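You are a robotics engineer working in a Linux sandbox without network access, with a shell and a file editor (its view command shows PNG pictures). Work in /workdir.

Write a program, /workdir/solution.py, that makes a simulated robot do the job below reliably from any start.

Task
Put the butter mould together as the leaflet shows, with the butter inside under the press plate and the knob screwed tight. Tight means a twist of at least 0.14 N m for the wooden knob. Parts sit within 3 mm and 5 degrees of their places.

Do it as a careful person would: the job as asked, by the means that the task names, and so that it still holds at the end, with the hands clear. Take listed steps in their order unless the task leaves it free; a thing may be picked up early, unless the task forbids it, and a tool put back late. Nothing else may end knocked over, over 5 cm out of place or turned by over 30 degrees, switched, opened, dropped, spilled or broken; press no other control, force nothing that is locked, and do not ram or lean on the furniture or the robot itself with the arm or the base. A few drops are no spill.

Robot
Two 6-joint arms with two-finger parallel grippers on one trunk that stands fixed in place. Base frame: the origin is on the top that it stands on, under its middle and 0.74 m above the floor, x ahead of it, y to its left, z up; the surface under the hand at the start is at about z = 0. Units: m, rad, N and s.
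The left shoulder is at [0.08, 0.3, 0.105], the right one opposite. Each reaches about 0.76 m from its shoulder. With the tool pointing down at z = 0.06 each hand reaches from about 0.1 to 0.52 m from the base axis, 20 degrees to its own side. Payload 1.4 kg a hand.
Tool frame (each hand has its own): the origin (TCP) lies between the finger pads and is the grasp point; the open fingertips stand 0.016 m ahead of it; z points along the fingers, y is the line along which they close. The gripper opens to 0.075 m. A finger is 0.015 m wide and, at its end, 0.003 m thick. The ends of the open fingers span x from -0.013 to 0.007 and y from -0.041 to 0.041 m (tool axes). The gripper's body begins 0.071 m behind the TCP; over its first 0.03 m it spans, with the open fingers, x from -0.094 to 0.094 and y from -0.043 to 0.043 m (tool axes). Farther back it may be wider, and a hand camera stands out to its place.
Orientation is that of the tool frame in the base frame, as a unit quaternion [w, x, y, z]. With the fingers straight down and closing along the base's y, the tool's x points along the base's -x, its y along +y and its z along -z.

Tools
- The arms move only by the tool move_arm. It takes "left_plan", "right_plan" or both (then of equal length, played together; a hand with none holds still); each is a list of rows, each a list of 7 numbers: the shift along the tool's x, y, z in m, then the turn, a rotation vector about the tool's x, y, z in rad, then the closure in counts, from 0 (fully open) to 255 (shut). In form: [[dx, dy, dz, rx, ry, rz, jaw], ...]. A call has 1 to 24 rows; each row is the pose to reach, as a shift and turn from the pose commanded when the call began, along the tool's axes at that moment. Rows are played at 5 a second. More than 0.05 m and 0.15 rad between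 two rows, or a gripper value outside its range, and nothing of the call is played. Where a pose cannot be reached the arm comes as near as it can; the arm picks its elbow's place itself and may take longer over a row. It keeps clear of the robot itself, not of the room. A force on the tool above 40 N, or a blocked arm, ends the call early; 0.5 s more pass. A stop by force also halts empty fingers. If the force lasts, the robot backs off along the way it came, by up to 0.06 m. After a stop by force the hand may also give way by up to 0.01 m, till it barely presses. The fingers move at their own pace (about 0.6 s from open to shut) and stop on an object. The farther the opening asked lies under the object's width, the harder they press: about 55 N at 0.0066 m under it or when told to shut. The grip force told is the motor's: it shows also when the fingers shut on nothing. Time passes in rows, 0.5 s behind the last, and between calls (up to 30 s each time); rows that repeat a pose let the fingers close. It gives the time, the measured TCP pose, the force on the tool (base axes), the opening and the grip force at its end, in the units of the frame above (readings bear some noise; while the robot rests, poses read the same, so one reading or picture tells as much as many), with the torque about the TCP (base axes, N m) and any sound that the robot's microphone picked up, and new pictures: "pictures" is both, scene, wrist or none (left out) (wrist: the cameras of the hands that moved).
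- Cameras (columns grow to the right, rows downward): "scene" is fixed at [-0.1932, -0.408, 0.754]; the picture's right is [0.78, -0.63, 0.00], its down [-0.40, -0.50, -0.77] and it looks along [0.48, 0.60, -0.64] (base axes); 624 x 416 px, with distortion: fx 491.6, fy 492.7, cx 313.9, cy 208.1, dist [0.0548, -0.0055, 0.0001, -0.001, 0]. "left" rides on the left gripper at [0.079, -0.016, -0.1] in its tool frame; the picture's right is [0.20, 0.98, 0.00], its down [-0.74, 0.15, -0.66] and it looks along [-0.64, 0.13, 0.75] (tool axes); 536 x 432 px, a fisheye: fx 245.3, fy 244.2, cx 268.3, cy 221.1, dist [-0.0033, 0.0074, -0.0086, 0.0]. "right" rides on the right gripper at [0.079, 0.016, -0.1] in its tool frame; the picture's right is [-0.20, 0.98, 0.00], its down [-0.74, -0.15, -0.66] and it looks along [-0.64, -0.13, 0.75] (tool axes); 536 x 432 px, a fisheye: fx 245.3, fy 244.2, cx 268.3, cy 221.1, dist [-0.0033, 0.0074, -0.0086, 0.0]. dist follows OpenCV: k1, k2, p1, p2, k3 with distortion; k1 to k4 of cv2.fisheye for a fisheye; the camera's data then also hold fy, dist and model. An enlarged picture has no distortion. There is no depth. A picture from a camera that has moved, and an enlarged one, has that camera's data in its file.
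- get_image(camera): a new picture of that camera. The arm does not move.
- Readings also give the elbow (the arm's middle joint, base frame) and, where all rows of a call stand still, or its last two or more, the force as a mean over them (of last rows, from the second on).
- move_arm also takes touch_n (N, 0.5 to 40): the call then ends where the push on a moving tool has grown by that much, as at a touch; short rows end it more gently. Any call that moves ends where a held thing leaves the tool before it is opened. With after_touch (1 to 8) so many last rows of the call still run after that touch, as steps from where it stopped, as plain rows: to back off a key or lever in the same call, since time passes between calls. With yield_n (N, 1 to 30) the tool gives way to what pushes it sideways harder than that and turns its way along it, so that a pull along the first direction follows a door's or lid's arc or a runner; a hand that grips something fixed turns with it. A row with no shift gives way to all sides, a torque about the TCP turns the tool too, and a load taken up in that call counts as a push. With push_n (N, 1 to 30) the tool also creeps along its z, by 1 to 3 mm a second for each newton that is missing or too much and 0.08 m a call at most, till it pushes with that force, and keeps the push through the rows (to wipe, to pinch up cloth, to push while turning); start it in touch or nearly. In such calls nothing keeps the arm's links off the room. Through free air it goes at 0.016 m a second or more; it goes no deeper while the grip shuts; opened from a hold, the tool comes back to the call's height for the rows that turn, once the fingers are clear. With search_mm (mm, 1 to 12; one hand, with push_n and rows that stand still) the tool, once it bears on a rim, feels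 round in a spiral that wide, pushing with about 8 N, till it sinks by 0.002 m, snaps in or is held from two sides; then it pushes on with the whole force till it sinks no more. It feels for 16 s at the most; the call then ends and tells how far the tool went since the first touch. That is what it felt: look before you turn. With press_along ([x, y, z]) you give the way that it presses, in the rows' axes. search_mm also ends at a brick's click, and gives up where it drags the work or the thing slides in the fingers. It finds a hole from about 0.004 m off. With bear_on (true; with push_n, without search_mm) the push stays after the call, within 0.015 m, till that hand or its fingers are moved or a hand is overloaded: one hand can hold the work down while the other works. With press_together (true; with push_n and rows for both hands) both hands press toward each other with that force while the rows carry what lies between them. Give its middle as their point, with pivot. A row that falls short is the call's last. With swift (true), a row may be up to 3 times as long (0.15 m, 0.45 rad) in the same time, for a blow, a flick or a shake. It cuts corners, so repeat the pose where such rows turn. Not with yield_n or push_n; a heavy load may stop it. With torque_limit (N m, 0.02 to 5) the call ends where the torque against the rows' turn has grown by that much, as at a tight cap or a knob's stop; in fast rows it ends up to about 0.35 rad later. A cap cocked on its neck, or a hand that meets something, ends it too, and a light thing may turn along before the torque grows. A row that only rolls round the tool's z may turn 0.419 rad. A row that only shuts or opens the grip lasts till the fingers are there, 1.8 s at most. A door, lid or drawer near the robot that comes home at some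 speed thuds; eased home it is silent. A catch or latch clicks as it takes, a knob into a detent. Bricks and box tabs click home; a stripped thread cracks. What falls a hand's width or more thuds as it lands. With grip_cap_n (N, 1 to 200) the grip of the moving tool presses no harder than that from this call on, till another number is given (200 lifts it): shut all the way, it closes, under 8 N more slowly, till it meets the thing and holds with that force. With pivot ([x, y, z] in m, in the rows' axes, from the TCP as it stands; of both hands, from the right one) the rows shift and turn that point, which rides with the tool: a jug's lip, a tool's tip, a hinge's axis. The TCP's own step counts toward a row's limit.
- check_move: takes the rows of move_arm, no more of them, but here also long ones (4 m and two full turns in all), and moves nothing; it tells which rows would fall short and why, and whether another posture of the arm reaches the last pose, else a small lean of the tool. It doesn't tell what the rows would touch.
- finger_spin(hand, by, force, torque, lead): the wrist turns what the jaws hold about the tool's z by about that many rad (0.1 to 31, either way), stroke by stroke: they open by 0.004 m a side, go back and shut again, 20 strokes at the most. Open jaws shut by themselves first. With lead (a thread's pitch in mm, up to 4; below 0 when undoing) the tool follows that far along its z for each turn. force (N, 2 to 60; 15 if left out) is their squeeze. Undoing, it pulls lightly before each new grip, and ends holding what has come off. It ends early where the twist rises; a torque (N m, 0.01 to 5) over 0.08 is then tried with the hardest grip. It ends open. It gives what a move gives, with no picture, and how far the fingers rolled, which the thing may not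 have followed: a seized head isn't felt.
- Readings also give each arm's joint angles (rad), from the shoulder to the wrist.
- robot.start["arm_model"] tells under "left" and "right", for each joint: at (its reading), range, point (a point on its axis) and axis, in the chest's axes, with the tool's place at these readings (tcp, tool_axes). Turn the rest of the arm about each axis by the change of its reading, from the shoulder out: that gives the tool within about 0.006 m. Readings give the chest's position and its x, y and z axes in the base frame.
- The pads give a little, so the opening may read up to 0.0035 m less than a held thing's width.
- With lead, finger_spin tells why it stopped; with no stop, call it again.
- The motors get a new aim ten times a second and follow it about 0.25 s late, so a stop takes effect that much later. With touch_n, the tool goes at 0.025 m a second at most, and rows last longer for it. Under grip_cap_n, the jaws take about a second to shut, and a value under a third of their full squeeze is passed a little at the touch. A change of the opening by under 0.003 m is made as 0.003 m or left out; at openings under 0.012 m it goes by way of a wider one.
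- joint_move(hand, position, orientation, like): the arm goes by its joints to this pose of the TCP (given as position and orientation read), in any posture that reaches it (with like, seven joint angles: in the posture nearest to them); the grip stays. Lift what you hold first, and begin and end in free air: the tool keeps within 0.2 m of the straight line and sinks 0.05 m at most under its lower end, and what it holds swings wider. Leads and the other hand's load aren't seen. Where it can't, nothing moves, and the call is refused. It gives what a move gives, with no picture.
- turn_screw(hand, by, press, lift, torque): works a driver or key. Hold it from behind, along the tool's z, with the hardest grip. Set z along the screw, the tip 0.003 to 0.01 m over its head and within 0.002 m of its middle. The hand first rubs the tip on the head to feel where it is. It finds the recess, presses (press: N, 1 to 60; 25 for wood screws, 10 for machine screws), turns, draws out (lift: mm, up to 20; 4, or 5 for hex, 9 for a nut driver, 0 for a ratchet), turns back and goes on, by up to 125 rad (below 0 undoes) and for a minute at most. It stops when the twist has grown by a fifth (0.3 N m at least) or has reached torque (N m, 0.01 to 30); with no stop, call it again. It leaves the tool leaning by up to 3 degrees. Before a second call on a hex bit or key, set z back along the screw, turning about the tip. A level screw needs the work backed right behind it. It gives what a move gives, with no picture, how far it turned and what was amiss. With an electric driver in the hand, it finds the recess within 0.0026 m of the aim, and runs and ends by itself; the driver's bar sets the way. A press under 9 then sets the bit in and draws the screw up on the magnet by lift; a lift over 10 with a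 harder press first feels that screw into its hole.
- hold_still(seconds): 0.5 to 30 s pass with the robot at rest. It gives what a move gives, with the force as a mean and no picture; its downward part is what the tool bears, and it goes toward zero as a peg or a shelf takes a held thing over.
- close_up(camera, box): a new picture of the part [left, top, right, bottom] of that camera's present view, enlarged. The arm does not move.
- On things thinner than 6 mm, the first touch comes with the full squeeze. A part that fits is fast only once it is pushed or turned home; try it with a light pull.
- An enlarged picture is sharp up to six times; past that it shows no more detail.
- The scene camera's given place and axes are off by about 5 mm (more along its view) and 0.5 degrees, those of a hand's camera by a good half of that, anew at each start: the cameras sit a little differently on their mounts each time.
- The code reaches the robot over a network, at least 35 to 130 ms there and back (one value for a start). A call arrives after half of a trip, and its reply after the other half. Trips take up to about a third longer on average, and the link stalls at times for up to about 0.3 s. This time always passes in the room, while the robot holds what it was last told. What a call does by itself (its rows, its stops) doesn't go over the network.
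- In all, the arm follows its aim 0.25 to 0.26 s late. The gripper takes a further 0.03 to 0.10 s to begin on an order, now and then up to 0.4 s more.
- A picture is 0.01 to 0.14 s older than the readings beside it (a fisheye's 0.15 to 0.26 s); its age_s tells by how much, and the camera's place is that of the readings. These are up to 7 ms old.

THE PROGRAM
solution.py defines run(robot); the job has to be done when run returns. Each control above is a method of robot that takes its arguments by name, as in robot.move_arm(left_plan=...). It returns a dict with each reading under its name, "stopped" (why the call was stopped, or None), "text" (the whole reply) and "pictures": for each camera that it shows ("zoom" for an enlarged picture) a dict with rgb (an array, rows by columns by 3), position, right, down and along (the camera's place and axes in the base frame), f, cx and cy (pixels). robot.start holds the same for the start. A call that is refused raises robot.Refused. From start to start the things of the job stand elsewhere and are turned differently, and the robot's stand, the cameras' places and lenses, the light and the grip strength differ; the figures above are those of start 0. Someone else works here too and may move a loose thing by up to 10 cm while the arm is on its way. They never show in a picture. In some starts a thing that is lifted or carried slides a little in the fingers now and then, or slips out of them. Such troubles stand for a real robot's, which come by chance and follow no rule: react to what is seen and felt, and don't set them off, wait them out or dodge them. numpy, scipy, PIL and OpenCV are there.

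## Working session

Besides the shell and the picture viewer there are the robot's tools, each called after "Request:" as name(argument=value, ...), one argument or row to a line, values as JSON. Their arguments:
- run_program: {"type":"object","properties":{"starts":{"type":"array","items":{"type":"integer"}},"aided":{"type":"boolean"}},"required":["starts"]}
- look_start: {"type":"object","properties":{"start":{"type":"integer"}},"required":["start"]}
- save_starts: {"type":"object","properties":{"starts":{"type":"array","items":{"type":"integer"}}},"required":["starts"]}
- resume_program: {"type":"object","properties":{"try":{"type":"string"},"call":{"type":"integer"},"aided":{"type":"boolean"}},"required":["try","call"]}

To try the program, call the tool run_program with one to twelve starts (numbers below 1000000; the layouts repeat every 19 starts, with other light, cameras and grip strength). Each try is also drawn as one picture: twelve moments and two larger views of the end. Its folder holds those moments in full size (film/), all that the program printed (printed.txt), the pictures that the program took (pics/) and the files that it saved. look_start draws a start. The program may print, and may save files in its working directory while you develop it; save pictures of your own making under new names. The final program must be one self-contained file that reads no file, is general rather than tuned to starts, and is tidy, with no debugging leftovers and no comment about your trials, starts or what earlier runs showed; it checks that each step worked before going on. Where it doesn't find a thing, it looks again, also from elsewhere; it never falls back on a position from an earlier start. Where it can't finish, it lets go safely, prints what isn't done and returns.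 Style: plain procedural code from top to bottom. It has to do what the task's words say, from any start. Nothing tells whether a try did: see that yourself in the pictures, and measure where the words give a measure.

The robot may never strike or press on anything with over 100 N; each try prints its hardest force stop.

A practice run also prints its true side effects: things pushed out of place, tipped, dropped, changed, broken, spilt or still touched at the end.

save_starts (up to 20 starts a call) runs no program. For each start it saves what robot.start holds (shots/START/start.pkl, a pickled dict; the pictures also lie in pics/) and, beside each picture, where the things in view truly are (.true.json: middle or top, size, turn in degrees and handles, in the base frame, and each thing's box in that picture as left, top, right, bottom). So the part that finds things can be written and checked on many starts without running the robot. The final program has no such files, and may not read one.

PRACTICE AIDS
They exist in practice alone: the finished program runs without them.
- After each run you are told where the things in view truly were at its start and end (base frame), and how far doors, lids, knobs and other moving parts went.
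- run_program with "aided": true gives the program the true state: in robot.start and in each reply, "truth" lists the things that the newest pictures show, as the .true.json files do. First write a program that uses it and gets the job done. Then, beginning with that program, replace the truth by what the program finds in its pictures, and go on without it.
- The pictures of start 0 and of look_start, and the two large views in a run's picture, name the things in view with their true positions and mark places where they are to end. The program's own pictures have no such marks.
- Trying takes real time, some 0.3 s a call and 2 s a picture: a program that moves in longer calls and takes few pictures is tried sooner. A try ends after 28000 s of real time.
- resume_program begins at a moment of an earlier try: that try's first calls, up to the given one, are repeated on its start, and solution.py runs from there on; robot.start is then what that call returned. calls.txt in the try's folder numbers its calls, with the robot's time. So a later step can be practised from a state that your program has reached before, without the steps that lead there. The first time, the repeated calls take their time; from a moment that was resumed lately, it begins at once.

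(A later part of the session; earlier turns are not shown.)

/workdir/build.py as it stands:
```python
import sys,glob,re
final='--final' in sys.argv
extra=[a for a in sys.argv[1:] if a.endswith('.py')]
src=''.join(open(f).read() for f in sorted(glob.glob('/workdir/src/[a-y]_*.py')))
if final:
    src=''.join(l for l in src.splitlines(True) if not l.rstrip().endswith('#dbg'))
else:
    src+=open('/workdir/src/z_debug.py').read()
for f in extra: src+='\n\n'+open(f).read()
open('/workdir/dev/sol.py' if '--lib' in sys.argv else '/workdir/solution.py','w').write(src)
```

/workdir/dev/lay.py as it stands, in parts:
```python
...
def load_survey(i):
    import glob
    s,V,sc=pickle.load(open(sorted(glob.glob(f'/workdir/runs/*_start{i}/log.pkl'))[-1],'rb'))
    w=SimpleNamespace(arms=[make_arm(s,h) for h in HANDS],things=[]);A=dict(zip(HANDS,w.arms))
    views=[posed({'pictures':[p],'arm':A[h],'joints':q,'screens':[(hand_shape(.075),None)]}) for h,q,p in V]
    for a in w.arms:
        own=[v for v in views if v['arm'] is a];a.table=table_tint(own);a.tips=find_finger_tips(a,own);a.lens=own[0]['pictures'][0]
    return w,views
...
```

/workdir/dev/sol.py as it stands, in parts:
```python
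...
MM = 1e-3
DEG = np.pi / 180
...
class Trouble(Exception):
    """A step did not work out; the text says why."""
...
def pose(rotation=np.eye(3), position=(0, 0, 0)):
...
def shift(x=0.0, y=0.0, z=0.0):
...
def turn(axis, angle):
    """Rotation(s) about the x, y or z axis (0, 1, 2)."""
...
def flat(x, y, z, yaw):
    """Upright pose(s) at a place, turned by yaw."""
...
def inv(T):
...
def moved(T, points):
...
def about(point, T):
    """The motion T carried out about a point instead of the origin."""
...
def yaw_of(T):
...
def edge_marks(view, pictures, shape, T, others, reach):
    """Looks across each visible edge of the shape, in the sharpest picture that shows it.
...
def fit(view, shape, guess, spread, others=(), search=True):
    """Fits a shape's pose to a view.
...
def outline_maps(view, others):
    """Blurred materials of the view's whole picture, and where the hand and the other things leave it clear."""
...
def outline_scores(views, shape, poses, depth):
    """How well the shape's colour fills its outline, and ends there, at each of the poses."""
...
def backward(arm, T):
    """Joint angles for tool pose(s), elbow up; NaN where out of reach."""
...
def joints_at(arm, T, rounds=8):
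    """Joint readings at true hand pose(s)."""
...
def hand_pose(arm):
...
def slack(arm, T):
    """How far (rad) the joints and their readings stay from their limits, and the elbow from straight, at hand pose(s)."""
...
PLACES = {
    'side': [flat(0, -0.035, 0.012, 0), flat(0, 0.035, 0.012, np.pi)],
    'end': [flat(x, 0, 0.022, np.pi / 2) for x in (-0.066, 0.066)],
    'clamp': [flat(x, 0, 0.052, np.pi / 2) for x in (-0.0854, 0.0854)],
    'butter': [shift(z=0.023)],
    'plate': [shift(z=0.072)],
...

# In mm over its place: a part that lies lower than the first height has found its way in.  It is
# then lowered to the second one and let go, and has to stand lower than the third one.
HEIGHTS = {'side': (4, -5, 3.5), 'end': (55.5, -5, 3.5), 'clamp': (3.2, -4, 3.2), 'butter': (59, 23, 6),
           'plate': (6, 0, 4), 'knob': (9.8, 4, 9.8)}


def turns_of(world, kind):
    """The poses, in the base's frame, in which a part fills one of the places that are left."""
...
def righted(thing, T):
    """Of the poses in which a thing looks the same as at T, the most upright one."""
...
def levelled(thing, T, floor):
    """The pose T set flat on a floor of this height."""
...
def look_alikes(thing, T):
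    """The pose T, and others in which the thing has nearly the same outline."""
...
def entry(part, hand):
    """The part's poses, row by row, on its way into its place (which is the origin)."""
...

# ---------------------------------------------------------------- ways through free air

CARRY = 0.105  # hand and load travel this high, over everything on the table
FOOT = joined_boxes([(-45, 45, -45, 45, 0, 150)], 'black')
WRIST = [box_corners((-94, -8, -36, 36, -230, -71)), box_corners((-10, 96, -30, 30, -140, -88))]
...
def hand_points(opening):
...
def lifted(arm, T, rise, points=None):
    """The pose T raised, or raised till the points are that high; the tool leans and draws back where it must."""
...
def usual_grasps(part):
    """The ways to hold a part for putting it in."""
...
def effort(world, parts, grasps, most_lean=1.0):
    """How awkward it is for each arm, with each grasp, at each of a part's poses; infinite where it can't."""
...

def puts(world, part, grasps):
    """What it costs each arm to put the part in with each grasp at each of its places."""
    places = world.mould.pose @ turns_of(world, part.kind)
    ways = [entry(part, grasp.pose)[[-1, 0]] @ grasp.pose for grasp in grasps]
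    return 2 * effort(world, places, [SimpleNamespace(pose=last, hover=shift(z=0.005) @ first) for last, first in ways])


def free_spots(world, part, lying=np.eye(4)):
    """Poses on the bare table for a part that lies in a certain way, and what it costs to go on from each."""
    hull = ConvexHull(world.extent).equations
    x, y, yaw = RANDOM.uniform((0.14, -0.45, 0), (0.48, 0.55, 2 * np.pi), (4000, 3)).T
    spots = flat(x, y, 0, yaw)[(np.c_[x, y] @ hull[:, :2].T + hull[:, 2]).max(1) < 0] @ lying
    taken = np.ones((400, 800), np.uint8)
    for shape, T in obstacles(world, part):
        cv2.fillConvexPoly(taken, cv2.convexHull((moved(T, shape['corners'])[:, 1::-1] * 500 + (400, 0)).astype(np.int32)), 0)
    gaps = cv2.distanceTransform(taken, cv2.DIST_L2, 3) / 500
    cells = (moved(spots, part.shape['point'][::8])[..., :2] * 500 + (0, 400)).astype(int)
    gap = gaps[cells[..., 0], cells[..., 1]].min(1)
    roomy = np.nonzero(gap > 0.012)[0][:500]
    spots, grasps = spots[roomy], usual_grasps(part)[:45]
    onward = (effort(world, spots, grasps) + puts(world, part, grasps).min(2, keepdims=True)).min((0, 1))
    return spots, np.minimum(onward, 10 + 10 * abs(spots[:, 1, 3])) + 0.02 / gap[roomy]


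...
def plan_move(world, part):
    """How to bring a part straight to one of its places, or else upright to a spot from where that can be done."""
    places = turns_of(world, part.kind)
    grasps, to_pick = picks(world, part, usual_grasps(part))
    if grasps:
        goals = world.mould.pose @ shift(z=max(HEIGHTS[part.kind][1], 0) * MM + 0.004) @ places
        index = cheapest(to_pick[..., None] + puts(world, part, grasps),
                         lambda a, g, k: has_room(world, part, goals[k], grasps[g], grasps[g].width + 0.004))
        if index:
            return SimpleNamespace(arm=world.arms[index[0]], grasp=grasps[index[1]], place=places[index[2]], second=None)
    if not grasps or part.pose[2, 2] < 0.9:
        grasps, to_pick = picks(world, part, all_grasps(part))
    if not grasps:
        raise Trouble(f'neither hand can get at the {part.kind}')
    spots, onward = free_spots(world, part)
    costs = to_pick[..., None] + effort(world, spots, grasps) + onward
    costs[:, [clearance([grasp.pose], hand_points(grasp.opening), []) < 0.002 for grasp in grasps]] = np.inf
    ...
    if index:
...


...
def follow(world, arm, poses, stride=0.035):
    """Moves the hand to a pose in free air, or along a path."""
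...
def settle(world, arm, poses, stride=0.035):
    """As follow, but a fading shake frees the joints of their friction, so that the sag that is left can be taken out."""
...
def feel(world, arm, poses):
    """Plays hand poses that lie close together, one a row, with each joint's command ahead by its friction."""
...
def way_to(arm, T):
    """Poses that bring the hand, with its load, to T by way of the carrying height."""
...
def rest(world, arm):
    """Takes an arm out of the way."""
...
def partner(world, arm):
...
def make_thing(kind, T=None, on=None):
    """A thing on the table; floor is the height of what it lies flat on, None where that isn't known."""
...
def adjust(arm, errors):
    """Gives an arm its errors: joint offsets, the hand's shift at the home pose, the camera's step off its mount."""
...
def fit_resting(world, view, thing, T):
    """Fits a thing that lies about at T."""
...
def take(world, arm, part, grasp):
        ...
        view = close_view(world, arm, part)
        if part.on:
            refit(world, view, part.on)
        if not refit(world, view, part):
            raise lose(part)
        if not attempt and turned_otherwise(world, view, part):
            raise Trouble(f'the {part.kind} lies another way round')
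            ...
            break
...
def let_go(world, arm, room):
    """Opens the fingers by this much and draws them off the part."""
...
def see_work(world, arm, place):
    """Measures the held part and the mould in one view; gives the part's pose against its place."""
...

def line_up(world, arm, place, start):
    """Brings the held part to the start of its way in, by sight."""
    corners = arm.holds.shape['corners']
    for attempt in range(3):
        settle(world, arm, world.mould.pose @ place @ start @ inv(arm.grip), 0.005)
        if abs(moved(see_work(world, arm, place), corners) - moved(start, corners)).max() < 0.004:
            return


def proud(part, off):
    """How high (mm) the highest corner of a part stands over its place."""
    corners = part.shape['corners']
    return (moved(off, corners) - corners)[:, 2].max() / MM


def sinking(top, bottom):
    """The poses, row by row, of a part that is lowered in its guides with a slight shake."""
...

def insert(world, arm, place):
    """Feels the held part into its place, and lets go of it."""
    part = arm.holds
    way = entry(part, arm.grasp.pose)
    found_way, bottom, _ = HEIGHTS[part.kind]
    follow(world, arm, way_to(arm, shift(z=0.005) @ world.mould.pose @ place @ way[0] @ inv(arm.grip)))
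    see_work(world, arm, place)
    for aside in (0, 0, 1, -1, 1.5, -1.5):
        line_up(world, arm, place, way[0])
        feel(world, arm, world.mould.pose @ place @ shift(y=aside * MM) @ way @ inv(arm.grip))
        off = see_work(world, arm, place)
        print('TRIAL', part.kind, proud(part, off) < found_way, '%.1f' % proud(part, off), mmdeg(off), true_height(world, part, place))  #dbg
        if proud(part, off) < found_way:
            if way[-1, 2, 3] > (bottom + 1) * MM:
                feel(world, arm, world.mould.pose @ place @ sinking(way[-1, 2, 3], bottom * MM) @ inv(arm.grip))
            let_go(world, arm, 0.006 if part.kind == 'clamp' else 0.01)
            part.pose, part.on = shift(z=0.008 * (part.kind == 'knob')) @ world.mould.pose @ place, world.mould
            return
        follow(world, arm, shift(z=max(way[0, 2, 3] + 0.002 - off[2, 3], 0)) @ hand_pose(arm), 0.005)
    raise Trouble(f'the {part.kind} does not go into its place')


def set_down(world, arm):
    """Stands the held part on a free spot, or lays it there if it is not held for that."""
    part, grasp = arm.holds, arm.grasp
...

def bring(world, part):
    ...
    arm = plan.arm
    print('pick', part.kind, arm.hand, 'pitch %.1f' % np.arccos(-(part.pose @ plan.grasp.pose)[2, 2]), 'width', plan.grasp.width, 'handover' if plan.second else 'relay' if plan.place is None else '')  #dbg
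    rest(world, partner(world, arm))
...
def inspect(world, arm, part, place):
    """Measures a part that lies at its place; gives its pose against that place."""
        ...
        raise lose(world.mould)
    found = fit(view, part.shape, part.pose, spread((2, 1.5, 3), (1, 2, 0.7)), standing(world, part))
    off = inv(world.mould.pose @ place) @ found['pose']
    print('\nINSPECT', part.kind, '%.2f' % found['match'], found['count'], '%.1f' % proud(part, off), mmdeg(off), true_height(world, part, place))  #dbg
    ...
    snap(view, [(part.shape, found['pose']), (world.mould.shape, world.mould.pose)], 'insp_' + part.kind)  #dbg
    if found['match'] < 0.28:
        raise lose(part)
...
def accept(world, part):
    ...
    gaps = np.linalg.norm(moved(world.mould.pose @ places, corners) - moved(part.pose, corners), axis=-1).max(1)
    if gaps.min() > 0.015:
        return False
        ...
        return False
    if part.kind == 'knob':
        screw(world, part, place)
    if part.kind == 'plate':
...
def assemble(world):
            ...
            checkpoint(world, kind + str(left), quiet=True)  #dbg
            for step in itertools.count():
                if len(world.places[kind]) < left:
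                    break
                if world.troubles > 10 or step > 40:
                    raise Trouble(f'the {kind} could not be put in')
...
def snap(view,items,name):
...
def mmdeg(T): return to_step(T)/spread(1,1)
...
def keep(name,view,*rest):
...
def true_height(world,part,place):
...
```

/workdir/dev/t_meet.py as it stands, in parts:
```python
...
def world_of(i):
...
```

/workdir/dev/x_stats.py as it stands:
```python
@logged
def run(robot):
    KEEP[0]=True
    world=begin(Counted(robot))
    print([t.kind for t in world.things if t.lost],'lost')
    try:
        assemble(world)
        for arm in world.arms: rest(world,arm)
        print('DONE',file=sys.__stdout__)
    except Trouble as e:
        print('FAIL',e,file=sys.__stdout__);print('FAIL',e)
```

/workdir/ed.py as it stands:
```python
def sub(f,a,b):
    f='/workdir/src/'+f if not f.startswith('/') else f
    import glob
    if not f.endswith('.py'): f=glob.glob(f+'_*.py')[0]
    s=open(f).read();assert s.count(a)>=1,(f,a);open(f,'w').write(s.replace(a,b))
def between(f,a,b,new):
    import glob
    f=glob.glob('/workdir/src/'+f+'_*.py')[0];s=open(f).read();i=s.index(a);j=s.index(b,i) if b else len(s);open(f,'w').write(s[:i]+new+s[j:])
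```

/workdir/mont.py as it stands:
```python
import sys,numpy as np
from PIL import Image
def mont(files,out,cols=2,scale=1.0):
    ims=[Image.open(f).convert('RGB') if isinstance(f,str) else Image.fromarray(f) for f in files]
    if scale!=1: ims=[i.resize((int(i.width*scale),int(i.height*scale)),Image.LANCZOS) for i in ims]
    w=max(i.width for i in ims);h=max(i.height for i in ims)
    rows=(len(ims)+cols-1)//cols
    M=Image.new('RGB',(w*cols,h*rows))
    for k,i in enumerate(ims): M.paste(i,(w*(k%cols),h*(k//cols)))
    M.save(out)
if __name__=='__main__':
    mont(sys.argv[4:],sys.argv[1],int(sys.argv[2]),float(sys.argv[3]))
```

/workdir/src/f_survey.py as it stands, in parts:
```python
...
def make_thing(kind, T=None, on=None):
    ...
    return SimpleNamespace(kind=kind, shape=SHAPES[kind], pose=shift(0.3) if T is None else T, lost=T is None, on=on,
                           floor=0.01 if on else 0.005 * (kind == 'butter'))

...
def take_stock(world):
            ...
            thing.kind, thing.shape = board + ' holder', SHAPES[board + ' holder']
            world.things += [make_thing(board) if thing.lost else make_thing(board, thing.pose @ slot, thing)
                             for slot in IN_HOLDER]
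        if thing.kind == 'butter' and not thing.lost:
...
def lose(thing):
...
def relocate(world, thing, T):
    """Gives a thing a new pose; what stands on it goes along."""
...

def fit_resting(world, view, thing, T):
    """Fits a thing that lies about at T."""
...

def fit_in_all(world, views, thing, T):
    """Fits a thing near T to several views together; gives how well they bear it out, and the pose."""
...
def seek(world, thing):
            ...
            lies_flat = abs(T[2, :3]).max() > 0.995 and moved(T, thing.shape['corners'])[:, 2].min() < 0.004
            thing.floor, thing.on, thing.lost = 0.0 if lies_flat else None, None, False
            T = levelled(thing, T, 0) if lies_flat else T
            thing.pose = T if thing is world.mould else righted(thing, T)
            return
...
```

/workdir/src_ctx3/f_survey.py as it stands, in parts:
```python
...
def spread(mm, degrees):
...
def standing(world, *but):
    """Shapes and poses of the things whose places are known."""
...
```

```bash
cd /workdir/dev; cat > t_a.py <<'E'
from lay import *
np.set_printoptions(precision=3)
n,w=pickle.load(open('../runs/022_start7/end1.pkl','rb'));a=w.arms[0]
part=next(t for t in w.things if t.kind=='end')
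G=usual_grasps(part);print(w.places['end'][0][:3,3],(w.mould.pose@w.places['end'][0])[:3,3],a.offsets/DEG,a.shift)
c=puts(w,part,G);print(c[0].T)
for g in G[5:10]:
  for P in w.mould.pose@turns_of(w,'end'):
    H=shift(z=.005)@P@entry(part,g.pose)[0]@g.pose
    print(H[:3,3],backward(a,H),joints_at(a,H),slack(a,H))
E
python3 t_a.py
```

```text
[0.066 0.    0.022] [0.421 0.333 0.022] [ 0.452 -0.093 -0.54  -3.372  0.553  0.426] [-0.016  0.001 -0.001]
[[inf inf inf inf inf inf inf inf inf inf inf inf inf inf inf inf inf inf inf inf inf inf inf inf inf inf inf inf inf inf]
 [inf inf inf inf inf inf inf inf inf inf inf inf inf inf inf inf inf inf inf inf inf inf inf inf inf inf inf inf inf inf]]
[0.422 0.323 0.147] [-0.021  0.368  1.279  1.507  1.919  1.595] [-0.026  0.447  1.171  1.608  1.91   1.591] -0.06733304353596226
[0.421 0.34  0.147] [-0.143  0.389  1.248  1.545  1.244 -1.676] [-0.143  0.467  1.14   1.643  1.233 -1.675] -0.1026277399284008
[0.422 0.325 0.147] [-0.073  0.364  1.283  1.492  1.82   1.541] [-0.075  0.442  1.176  1.592  1.81   1.539] -0.0517788368516503
[0.421 0.339 0.147] [-0.092  0.375  1.267  1.517  1.342 -1.62 ] [-0.094  0.453  1.159  1.615  1.332 -1.621] -0.07534611091106824
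[0.422 0.326 0.147] [-0.125  0.366  1.286  1.482  1.72   1.489] [-0.125  0.443  1.18   1.582  1.709  1.489] -0.041829851474965096
[0.421 0.337 0.147] [-0.04   0.368  1.284  1.495  1.441 -1.567] [-0.044  0.446  1.177  1.594  1.431 -1.571] -0.053909625769746894
[0.422 0.328 0.147] [-0.175  0.375  1.281  1.484  1.62   1.44 ] [-0.173  0.451  1.176  1.583  1.61   1.442] -0.04316359745441778
[0.421 0.336 0.148] [ 0.01   0.369  1.293  1.485  1.541 -1.516] [ 0.004  0.446  1.186  1.584  1.531 -1.522] -0.04400210489675338
[0.422 0.329 0.148] [-0.224  0.39   1.276  1.49   1.521  1.391] [-0.22   0.465  1.17   1.589  1.511  1.395] -0.04908841538460762
[0.421 0.334 0.148] [ 0.06   0.375  1.301  1.48   1.64  -1.467] [ 0.052  0.452  1.194  1.579  1.631 -1.474] -0.03887382357338276
```

```bash
cd /workdir/dev; cat > t_a.py <<'E'
from t_meet import *
np.set_printoptions(precision=2)
for i in range(19):
    w=world_of(i);M=w.mould.pose;print(i,M[:2,3],'%4.0f'%(yaw_of(M)/DEG%180),end=' ')
    for kind in PLACES:
        part=next(t for t in w.things if t.kind==kind);G=usual_grasps(part)[:30];res=[]
        for off in (-6,-3,0,3,7):
            for a in w.arms: adjust(a,np.r_[0,0,0,off*DEG,np.zeros(11)])
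            worst=9
            for P in PLACES[kind]:
                w.places[kind]=[P]
                H=np.array([[Q@entry(part,g.pose)[0]@g.pose for g in G] for Q in shift(z=.005)@M@turns_of(w,kind)])
                worst=min(worst,max(slack(a,H).max() for a in w.arms))
            res.append(worst)
        print(kind[:2],np.array(res) if min(res)<.05 else 'ok',end=' ')
    print()
E
python3 t_a.py
```

```text
0 [0.39 0.34]   26 si ok en ok cl ok bu ok pl ok kn ok 
1 [0.3  0.06]  110 si ok en ok cl ok bu ok pl ok kn ok 
2 [0.23 0.05]  149 si ok en ok cl ok bu ok pl ok kn ok 
3 [0.35 0.38]  175 si ok en ok cl ok bu ok pl ok kn ok 
4 [ 0.23 -0.05]    7 si ok en ok cl ok bu ok pl ok kn ok 
5 [0.28 0.31]   23 si ok en ok cl ok bu ok pl ok kn ok 
6 [0.24 0.21]   81 si ok en ok cl ok bu ok pl ok kn ok 
7 [0.36 0.33]    3 si ok en [-0.08 -0.01  0.06  0.06  0.06] cl [-0.1  -0.02  0.05  0.05  0.05] bu ok pl ok kn ok 
8 [0.29 0.02]    1 si ok en ok cl ok bu ok pl ok kn ok 
9 [0.32 0.03]   82 si ok en ok cl ok bu ok pl ok kn ok 
10 [0.27 0.07]   14 si ok en ok cl ok bu ok pl ok kn ok 
11 [0.22 0.23]   72 si ok en ok cl ok bu ok pl ok kn ok 
12 [0.3  0.15]  163 si ok en ok cl ok bu ok pl ok kn ok 
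13 [0.2  0.01]   84 si ok en ok cl ok bu ok pl ok kn ok 
14 [0.24 0.09]    4 si ok en ok cl ok bu ok pl ok kn ok 
15 [0.26 0.28]  162 si ok en ok cl ok bu ok pl ok kn ok 
16 [ 0.25 -0.08]    2 si ok en ok cl ok bu ok pl ok kn ok 
17 [0.3  0.01]   24 si ok en ok cl ok bu ok pl ok kn ok 
18 [0.22 0.12]  178 si ok en ok cl ok bu ok pl ok kn ok 
```

```bash
cd /workdir/runs; ls 022_start7/v*seek* ; python3 ../mont.py ../pics/a.png 2 0.7 $(ls 022_start7/v*refit_end.jpg | sed -n '5p;7p;9p;27p;29p;30p;31p;32p')
```

```text
022_start7/v053_seek_end.jpg
022_start7/v058_seek_end.jpg
```

View /workdir/pics/a.png

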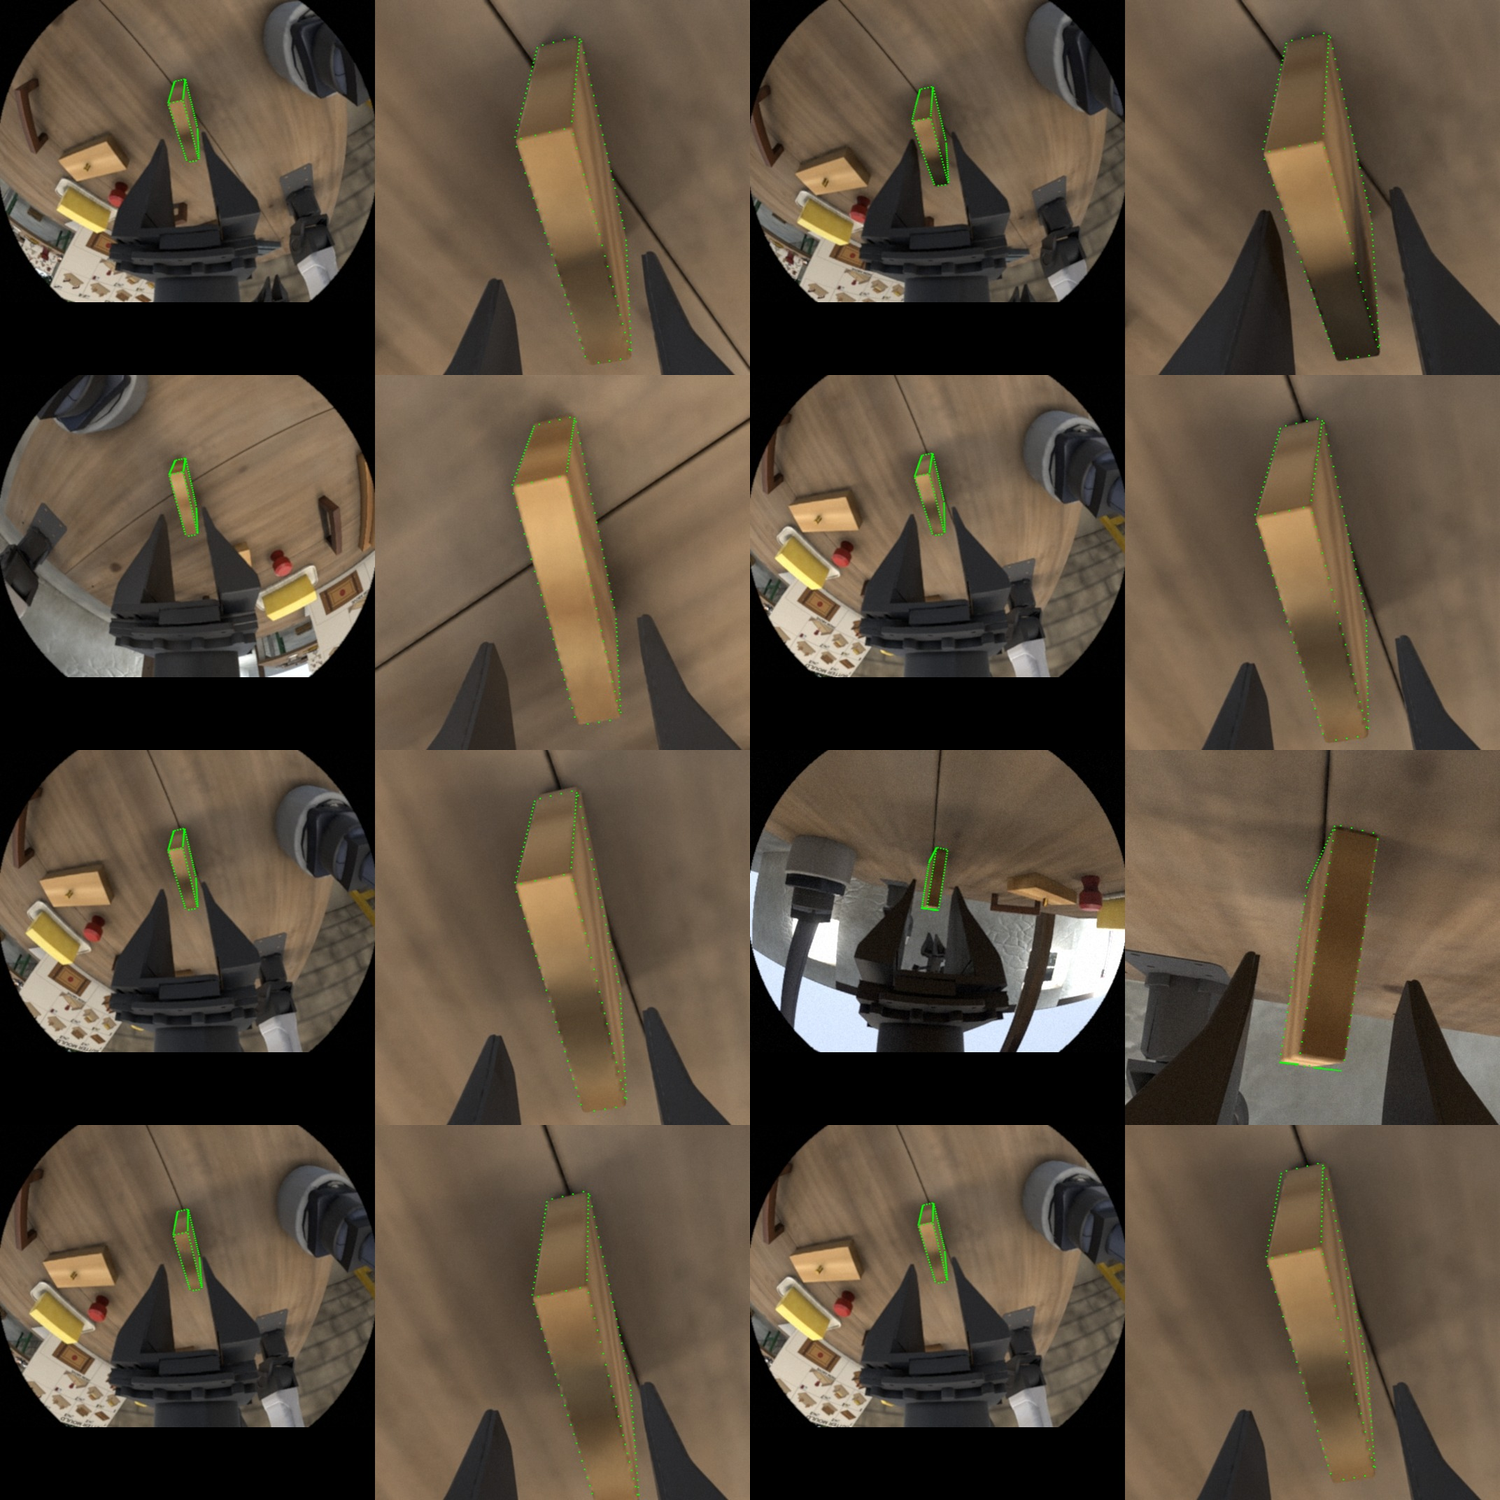

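```bash
cd /workdir/dev; cat > t_pres.py <<'E'
from lay import *
import glob,sol
rng=np.random.default_rng(1)
def wmatch(v,pics,shape,T,oth,tol=1.2):
    m=edge_marks(v,pics,shape,T,oth,3)
    if not m: return 0
    return (m[3]*np.exp(-.5*(m[1]/tol)**2)).max(1).mean()
rows=[]
fs=sorted(glob.glob('../runs/022*/k*refit*'));fs=fs[int(sys.argv[1])::2]
for f in fs:
    v,kind,P,floor,oth,tr=pickle.load(open(f,'rb'))
    if 'holder' in kind or floor is None or ('start7' in f and int(f[-13:-10])>60 and int(f[-13:-10])%3): continue
    if 'start0' in f and int(f[-13:-10])>22: continue
    th=make_thing(kind,P);th.floor=floor
    sol.standing=lambda *a:oth
    def meas(T):
        r=fit_resting(None,v,th,T);T=r['pose']
        return r,[r['match'],wmatch(v,v['pictures'][:1],th.shape,T,oth,.8),outline_scores([(v,outline_maps(v,oth))],th.shape,T[None],.003)[0]]
    r0,m=meas(P);rows.append((f[8:23],kind,1,0,*m))
    for k in range(5):
        d=rng.uniform(.012,.05);a=rng.uniform(0,7);T=P@flat(d*np.cos(a),d*np.sin(a),0,rng.normal()*.2)
        r,m=meas(T);e=np.abs(moved(r['pose'],th.shape['corners'])-moved(r0['pose'],th.shape['corners'])).max() if kind!='knob' else np.abs(r['pose']-r0['pose'])[:3,3].max()
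        if e>.005: rows.append((f[8:23],kind,0,e,*m))
pickle.dump(rows,open('pres%s.pkl'%sys.argv[1],'wb'))
E
python3 t_pres.py 0 & python3 t_pres.py 1; wait; python3 - <<'E'
import pickle,numpy as np
np.set_printoptions(precision=2,suppress=True,linewidth=200)
R=pickle.load(open('pres0.pkl','rb'))+pickle.load(open('pres1.pkl','rb'))
for k in sorted({r[1] for r in R}):
    P=np.array([r[4:] for r in R if r[1]==k and r[2]]);N=np.array([r[3:] for r in R if r[1]==k and not r[2]])
    print(k,len(P),len(N))
    for j,n in enumerate(('zoom','whole','colour')): print('  ',n,'pos',np.percentile(P[:,j],[0,10,50]),'neg',np.percentile(N[:,j+1],[50,90,97,100]))
    print(N[np.argsort(-N[:,2])[:4]]*[1000,1,1,1])
E
```

```text
butter 3 12
   zoom pos [0.5  0.51 0.52] neg [0.17 0.51 0.52 0.53]
   whole pos [0.25 0.26 0.3 ] neg [0.2  0.44 0.45 0.46]
   colour pos [0.43 0.43 0.44] neg [0.1  0.26 0.27 0.28]
[[18.88  0.52  0.46  0.26]
 [18.89  0.53  0.45  0.26]
 [16.84  0.36  0.31  0.2 ]
 [31.42  0.35  0.28  0.09]]
clamp 6 30
   zoom pos [0.41 0.42 0.53] neg [0.1  0.38 0.43 0.44]
   whole pos [0.18 0.18 0.33] neg [0.11 0.3  0.36 0.38]
   colour pos [0.33 0.34 0.44] neg [0.   0.37 0.41 0.42]
[[ 6.87  0.44  0.38  0.42]
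 [22.65  0.38  0.36  0.4 ]
 [ 8.27  0.42  0.33  0.39]
 [36.59  0.43  0.29  0.35]]
end 52 256
   zoom pos [0.27 0.3  0.39] neg [0.08 0.19 0.27 0.44]
   whole pos [0.17 0.24 0.31] neg [0.08 0.18 0.22 0.37]
   colour pos [0.   0.25 0.54] neg [-0.    0.28  0.41  0.72]
[[ 6.68  0.44  0.37  0.72]
 [13.8   0.3   0.36 -0.04]
 [14.06  0.33  0.32  0.6 ]
 [14.34  0.3   0.31  0.07]]
side 22 110
   zoom pos [0.49 0.51 0.58] neg [0.13 0.36 0.45 0.48]
   whole pos [0.28 0.32 0.41] neg [0.11 0.3  0.37 0.4 ]
   colour pos [0.01 0.06 0.12] neg [0.   0.17 0.42 0.58]
[[32.93  0.48  0.4   0.58]
 [40.    0.44  0.39 -0.  ]
 [18.78  0.47  0.37  0.56]
 [15.02  0.43  0.37  0.2 ]]
```

```bash
cd /workdir/dev; python3 - <<'E'
s=open('t_pres.py').read()
s=s.replace("rows=[]\n","""import scipy.linalg as sl
def weak(v,shape,T,oth,tol,n=3,pw=1):
    m=edge_marks(v,v['pictures'],shape,T,oth,5)
    if not m: return 0
    w=(m[3]**pw*np.exp(-.5*(m[1]/tol)**2)).max(1);a=m[0][:,:n]/np.linalg.norm(m[0][:,:3],axis=1)[:,None]
    return sl.eigh((a.T*w)@a,a.T@a+1e-9*np.eye(n),eigvals_only=True)[0]
rows=[]
""")
s=s.replace("wmatch(v,v['pictures'][:1],th.shape,T,oth,.8),outline_scores([(v,outline_maps(v,oth))],th.shape,T[None],.003)[0]","weak(v,th.shape,T,oth,1.2),weak(v,th.shape,T,oth,2)")
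open('t_pres.py','w').write(s)
E
python3 t_pres.py 0 & python3 t_pres.py 1; wait; cat > t_pres2.py <<'E'
import pickle,numpy as np
np.set_printoptions(precision=2,suppress=True,linewidth=200)
R=pickle.load(open('pres0.pkl','rb'))+pickle.load(open('pres1.pkl','rb'))
for k in sorted({r[1] for r in R}):
    P=np.array([r[4:] for r in R if r[1]==k and r[2]]);N=np.array([r[3:] for r in R if r[1]==k and not r[2]])
    print(k,len(P),len(N))
    for j,n in enumerate(('zoom','a','b')): print('  ',n,'pos',np.percentile(P[:,j],[0,10,50]),'neg',np.percentile(N[:,j+1],[50,90,97,100]))
    print(N[np.argsort(-N[:,2])[:4]]*[1000,1,1,1])
E
python3 t_pres2.py
```

```text
butter 3 12
   zoom pos [0.5  0.51 0.52] neg [0.17 0.51 0.52 0.53]
   a pos [0.36 0.36 0.37] neg [0.07 0.25 0.27 0.27]
   b pos [0.41 0.41 0.42] neg [0.09 0.28 0.3  0.3 ]
[[18.89  0.53  0.27  0.3 ]
 [18.88  0.52  0.26  0.29]
 [16.84  0.36  0.13  0.14]
 [31.42  0.35  0.12  0.12]]
clamp 6 30
   zoom pos [0.41 0.42 0.53] neg [0.1  0.38 0.43 0.44]
   a pos [0.16 0.22 0.3 ] neg [0.03 0.11 0.12 0.13]
   b pos [0.21 0.26 0.34] neg [0.04 0.13 0.15 0.16]
[[11.91  0.37  0.13  0.15]
 [33.57  0.14  0.11  0.16]
 [12.91  0.37  0.11  0.13]
 [ 8.27  0.42  0.11  0.13]]
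end 52 256
   zoom pos [0.27 0.3  0.39] neg [0.08 0.19 0.27 0.44]
   a pos [0.1  0.14 0.2 ] neg [0.03 0.07 0.08 0.11]
   b pos [0.12 0.16 0.25] neg [0.04 0.08 0.11 0.13]
[[13.8   0.3   0.11  0.13]
 [29.69  0.33  0.11  0.13]
 [14.08  0.27  0.1   0.13]
 [30.02  0.11  0.1   0.12]]
side 22 110
   zoom pos [0.49 0.51 0.58] neg [0.13 0.36 0.45 0.48]
   a pos [0.22 0.33 0.47] neg [0.04 0.14 0.2  0.23]
   b pos [0.28 0.36 0.51] neg [0.06 0.18 0.23 0.26]
[[19.2   0.46  0.23  0.26]
 [16.11  0.35  0.21  0.25]
 [19.92  0.38  0.21  0.23]
 [15.02  0.43  0.2   0.22]]
```

```bash
cd /workdir; python3 - <<'E'
from ed import *
# lean during the entry
sub('d','''# In mm over its place: a part that lies lower than the first height has found its way in.  It is
# then lowered to the second one and let go, and has to stand lower than the third one.
HEIGHTS = {'side': (4, -5, 3.5), 'end': (55.5, -5, 3.5), 'clamp': (3.2, -4, 3.2), 'butter': (59, 23, 6),
           'plate': (6, 0, 4), 'knob': (9.8, 4, 9.8)}
''','''# In mm over its place: a part meets its guides at the first height, and has found its way in once it lies lower
# than the second.  It is then lowered to the third and let go, and has to be seen lower than the fourth.
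HEIGHTS = {'side': (10, 4, -5, 3.5), 'end': (60, 55.5, -5, 3.5), 'clamp': (27, 3.2, -4, 3.2), 'butter': (59, 59, 23, 14),
           'plate': (10, 6, 0, 4), 'knob': (12, 9.8, 4, 9.8)}
''')
sub('d','''

# ---------------------------------------------------------------- ways through free air
''','''

def leaning(part, angles):
    """Turns of a part that tip it sideways in the mouth of its guides."""
    return about((0, 0, HEIGHTS[part.kind][0] * MM), turn(0, np.asarray(angles)))


def within_reach(world, arm, place, poses):
    """Poses of the held part against its place, each leaning by as little as the arm's reach allows."""
    angles = np.linspace(-0.2, 0.2, 81)
    leant = leaning(arm.holds, angles)[:, None] @ poses
    room = slack(arm, world.mould.pose @ place @ leant @ inv(arm.grip))
    return leant[np.argmin(abs(angles)[:, None] + 100 * np.maximum(0, 0.025 - room), 0), range(leant.shape[1])]


# ---------------------------------------------------------------- ways through free air
''')
between('d','def puts','def free_spots','''def puts(world, part, grasps):
    """What it costs each arm to put the part in with each grasp at each of its places; it leans only if it must."""
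    places = world.mould.pose @ turns_of(world, part.kind)
    ways = [entry(part, grasp.pose)[[-1, 0]] @ grasp.pose for grasp in grasps]
    for lean in (0, 0.07, 0.14):
        costs = np.minimum(*(effort(world, places, [SimpleNamespace(pose=low @ last, hover=high @ shift(z=0.005) @ first)
                                                    for last, first in ways])
                             for low, high in leaning(part, np.outer((lean, -lean), (0.6, 1)))))
        if np.isfinite(costs).any():
            return 2 * costs
    raise Trouble(f'neither hand reaches the place of the {part.kind}')


''')
sub('d',"max(HEIGHTS[part.kind][1], 0)","max(HEIGHTS[part.kind][2], 0)")
between('g','def insert','def set_down','''def insert(world, arm, place):
    """Feels the held part into its place, and lets go of it."""
    part = arm.holds
    _, found_way, bottom, _ = HEIGHTS[part.kind]
    way = entry(part, arm.grasp.pose)
    over = within_reach(world, arm, place, shift(z=0.005) @ way[0])[0]
    follow(world, arm, way_to(arm, world.mould.pose @ place @ over @ inv(arm.grip)))
    see_work(world, arm, place)
    for aside in (0, 0, 1, -1, 1.5, -1.5):
        line_up(world, arm, place, way[0])
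        ease(world, arm, place, shift(y=aside * MM) @ way)
        off = see_work(world, arm, place)
        print('TRIAL', part.kind, proud(part, off) < found_way, '%.1f' % proud(part, off), mmdeg(off), true_height(world, part, place))  #dbg
        if proud(part, off) < found_way:
            if way[-1, 2, 3] > (bottom + 1) * MM:
                ease(world, arm, place, sinking(way[-1, 2, 3], bottom * MM))
            let_go(world, arm, 0.006 if part.kind == 'clamp' else 0.01)
            part.pose, part.on = shift(z=0.008 * (part.kind == 'knob')) @ world.mould.pose @ place, world.mould
            return
        follow(world, arm, lifted(arm, hand_pose(arm), max(way[0, 2, 3] + 0.002 - off[2, 3], 0)), 0.005)
    raise Trouble(f'the {part.kind} does not go into its place')


''')
between('g','def line_up','def proud','''def line_up(world, arm, place, start):
    """Brings the held part to the start of its way in, by sight."""
    corners = arm.holds.shape['corners']
    for _ in range(3):
        goal = within_reach(world, arm, place, start)[0]
        settle(world, arm, world.mould.pose @ place @ goal @ inv(arm.grip), 0.005)
        if abs(moved(see_work(world, arm, place), corners) - moved(goal, corners)).max() < 0.004:
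            return


def ease(world, arm, place, poses):
    """Takes the held part through poses against its place."""
    feel(world, arm, world.mould.pose @ place @ within_reach(world, arm, place, poses) @ inv(arm.grip))


''')
sub('g','''    found = fit(view, part.shape, part.pose, spread((2, 1.5, 3), (1, 2, 0.7)), standing(world, part))
''','''    loose = part.kind in ('side', 'knob')
    doubt = spread((2, 1.5, 3), (1, 2, 0.7)) if loose else spread((0.1, 1, 3), (0.3, 0.3, 0.7))
    guess = part.pose if loose else shift(z=(part.pose - world.mould.pose @ place)[2, 3]) @ world.mould.pose @ place
    found = fit(view, part.shape, guess, doubt, standing(world, part))
''')
sub('g',"if found['match'] < 0.28:","if found['match'] < SEEN:")
between('g','    if gaps.min() > 0.015:','    if part.kind == \'knob\':\n        screw','''    if gaps.min() > 0.015 or part.kind == 'clamp' and not part.on:
        return False
    place = places[gaps.argmin()]
    arm = min(world.arms, key=lambda arm: np.linalg.norm((hand_pose(arm) - part.pose)[:3, 3]))
    if np.linalg.norm((hand_pose(arm) - part.pose)[:2, 3]) > 0.03 or not part.on:
        grasps = usual_grasps(part)
        costs = effort(world, world.mould.pose @ place, [SimpleNamespace(pose=g.pose, hover=g.pose) for g in grasps])
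        a, g, _ = np.unravel_index(costs.argmin(), costs.shape)
        arm = world.arms[a]
        rest(world, partner(world, arm))
        follow(world, arm, way_to(arm, lifted(arm, part.pose @ grasps[g].pose, CARRY + 0.01, hand_points(arm.width))))
    off = inspect(world, arm, part, place)
    if proud(part, off) > HEIGHTS[part.kind][3] or np.hypot(*off[:2, 3]) > 0.012:
        return False
''')
# presence and look-alikes
between('f','def fit_resting','def fit_in_all','''SEEN = 0.2  # a thing that is there has at least this share of its edges borne out


def fit_resting(world, view, thing, T):
    """Fits a thing that lies about at T."""
    upward = abs(T[2, :3]) > 0.7
    if thing.floor is None:
        return fit(view, thing.shape, T, spread(np.where(upward, 0.3, 3), 2), standing(world, thing))
    doubt = spread(np.where(upward, 1.5, 3), np.where(upward, 1.3, 0.5))
    return fit(view, thing.shape, levelled(thing, T, thing.floor), doubt, standing(world, thing))


def refit(world, view, thing, nudges=()):
    """Corrects a thing's pose from a view, trying also some other poses near it; tells whether it is still there."""
    fits = [fit_resting(world, view, thing, T) for T in (thing.pose, *nudges)]
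    found = max(fits, key=lambda found: found['match'] + 0.03 * (found is fits[0]))
    if thing is not world.mould:  #dbg
        print('  refit', thing.kind, '%.2f' % found['match'], found['count'], mmdeg(inv(thing.pose) @ found['pose']), ['%.2f' % f['match'] for f in fits[1:]] or '', '' if found is fits[0] else 'NUDGED %.2f' % fits[0]['match'])  #dbg
        keep('refit', view, thing.kind, thing.pose, thing.floor, standing(world, thing), world.robot.truth)  #dbg
        snap(view, [(thing.shape, found['pose'])], 'refit_' + thing.kind[:5])  #dbg
    else:  #dbg
        print(' mould %.2f' % found['match'], end='')  #dbg
    if found['match'] > SEEN:
        relocate(world, thing, found['pose'])
    return found['match'] > SEEN


def shoved(thing):
    """Poses to which a thing may have been pushed along itself, where most of its edges would still fit."""
    along = thing.pose[:3, 0] * (1, 1, 0)
    return [shift(*step * along) @ thing.pose for step in (-0.04, -0.02, 0.02, 0.04)]


def turned_otherwise(world, view, part):
    """Tells a part's pose from those that look nearly alike; true if it was mistaken."""
    poses = [T for T in look_alikes(part, part.pose) if not part.on or T[2, 2] > 0.9]
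    fits = [fit_resting(world, view, part, T) for T in poses]
    best = np.argmax([found['match'] + 0.02 * (k == 0) for k, found in enumerate(fits)])
    print('  alike', ['%.2f' % f['match'] for f in fits])  #dbg
    if best:
        relocate(world, part, righted(part, fits[best]['pose']))
    part.checked = True
    return best > 0


''')
sub('f',"floor=0.01 if on else 0.005 * (kind == 'butter'))","floor=0.01 if on else 0.005 * (kind == 'butter'), checked=kind != 'side')")
sub('f',"            thing.floor, thing.on, thing.lost = 0.0 if lies_flat else None, None, False\n","            thing.floor, thing.on, thing.lost = 0.0 if lies_flat else None, None, False\n            thing.checked = thing.kind != 'side'\n")
sub('g','''        if part.on:
            refit(world, view, part.on)
        if not refit(world, view, part):
            raise lose(part)
        if not attempt and turned_otherwise(world, view, part):''','''        if part.on:
            refit(world, view, part.on)
        if not refit(world, view, part, () if attempt else shoved(part)):
            raise lose(part)
        if not part.checked and turned_otherwise(world, view, part):''')
sub('f','''            world.things += [make_thing(board) if thing.lost else make_thing(board, thing.pose @ slot, thing)
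''','''            if thing.pose[:2, 1] @ (thing.pose[:2, 3] - world.mould.pose[:2, 3]) > 0:
                thing.pose = thing.pose @ turn(2, np.pi)
            world.things += [make_thing(board) if thing.lost else make_thing(board, thing.pose @ slot, thing)
''') if 0 else 0
sub('g',"for step in itertools.count():","for step in itertools.count():")
sub('g',"step > 40","step > 30")
sub('g',"np.arccos(-(part.pose @ plan.grasp.pose)[2, 2])","np.arccos(-.9999 * (part.pose @ plan.grasp.pose)[2, 2])")
E
grep -n "def take_stock" -A16 src_ctx3/f_survey.py; grep -n "alike\|another way" runs/022*/full.txt | grep -v start7 | head -30
```

```text
runs/022_start0/full.txt:6:  alike ['0.69', '0.48', '0.60', '0.55']
runs/022_start0/full.txt:19:  alike ['0.64', '0.48', '0.59', '0.54']
runs/022_start0/full.txt:26:  alike ['0.65', '0.56', '0.62', '0.60']
runs/022_start0/full.txt:39:  alike ['0.38', '0.38']
runs/022_start0/full.txt:56:  alike ['0.51', '0.42']
runs/022_start0/full.txt:64:  alike ['0.29', '0.33']
runs/022_start0/full.txt:65:Trying again, as the end lies another way round.
runs/022_start3/full.txt:6:  alike ['0.57', '0.43', '0.43', '0.50']
runs/022_start3/full.txt:20:  alike ['0.55', '0.41', '0.51', '0.47']
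runs/022_start3/full.txt:27:  alike ['0.59', '0.55', '0.58', '0.57']
runs/022_start3/full.txt:41:  alike ['0.37', '0.37']
runs/022_start3/full.txt:56:  alike ['0.38', '0.34']
runs/022_start5/full.txt:6:  alike ['0.61', '0.50', '0.57', '0.56']
runs/022_start5/full.txt:19:  alike ['0.63', '0.51', '0.56', '0.59']
runs/022_start5/full.txt:32:  alike ['0.54', '0.43']
runs/022_start5/full.txt:45:  alike ['0.54', '0.47']
```

```bash
cd /workdir; python3 build.py --lib; python3 build.py dev/x_stats.py; python3 dev/lint.py solution.py
```

```text
dups ['x']
unused ['time', 'copy', 'restore']
shadow joined_boxes {'filled', 'run', 'begin'}
shadow materials {'spread'}
shadow edge_marks {'keep', 'run'}
shadow fit {'spread', 'search'}
shadow outline_scores {'run'}
shadow find {'rest'}
unused local plan_move ['a']
unused local first_sightings ['x']
shadow longest_stroke {'run'}
shadow keep {'rest'}
shadow logged {'run'}
long [1336, 1486, 1563, 1600, 1622, 1769, 1794, 1807, 1819, 1825]
```

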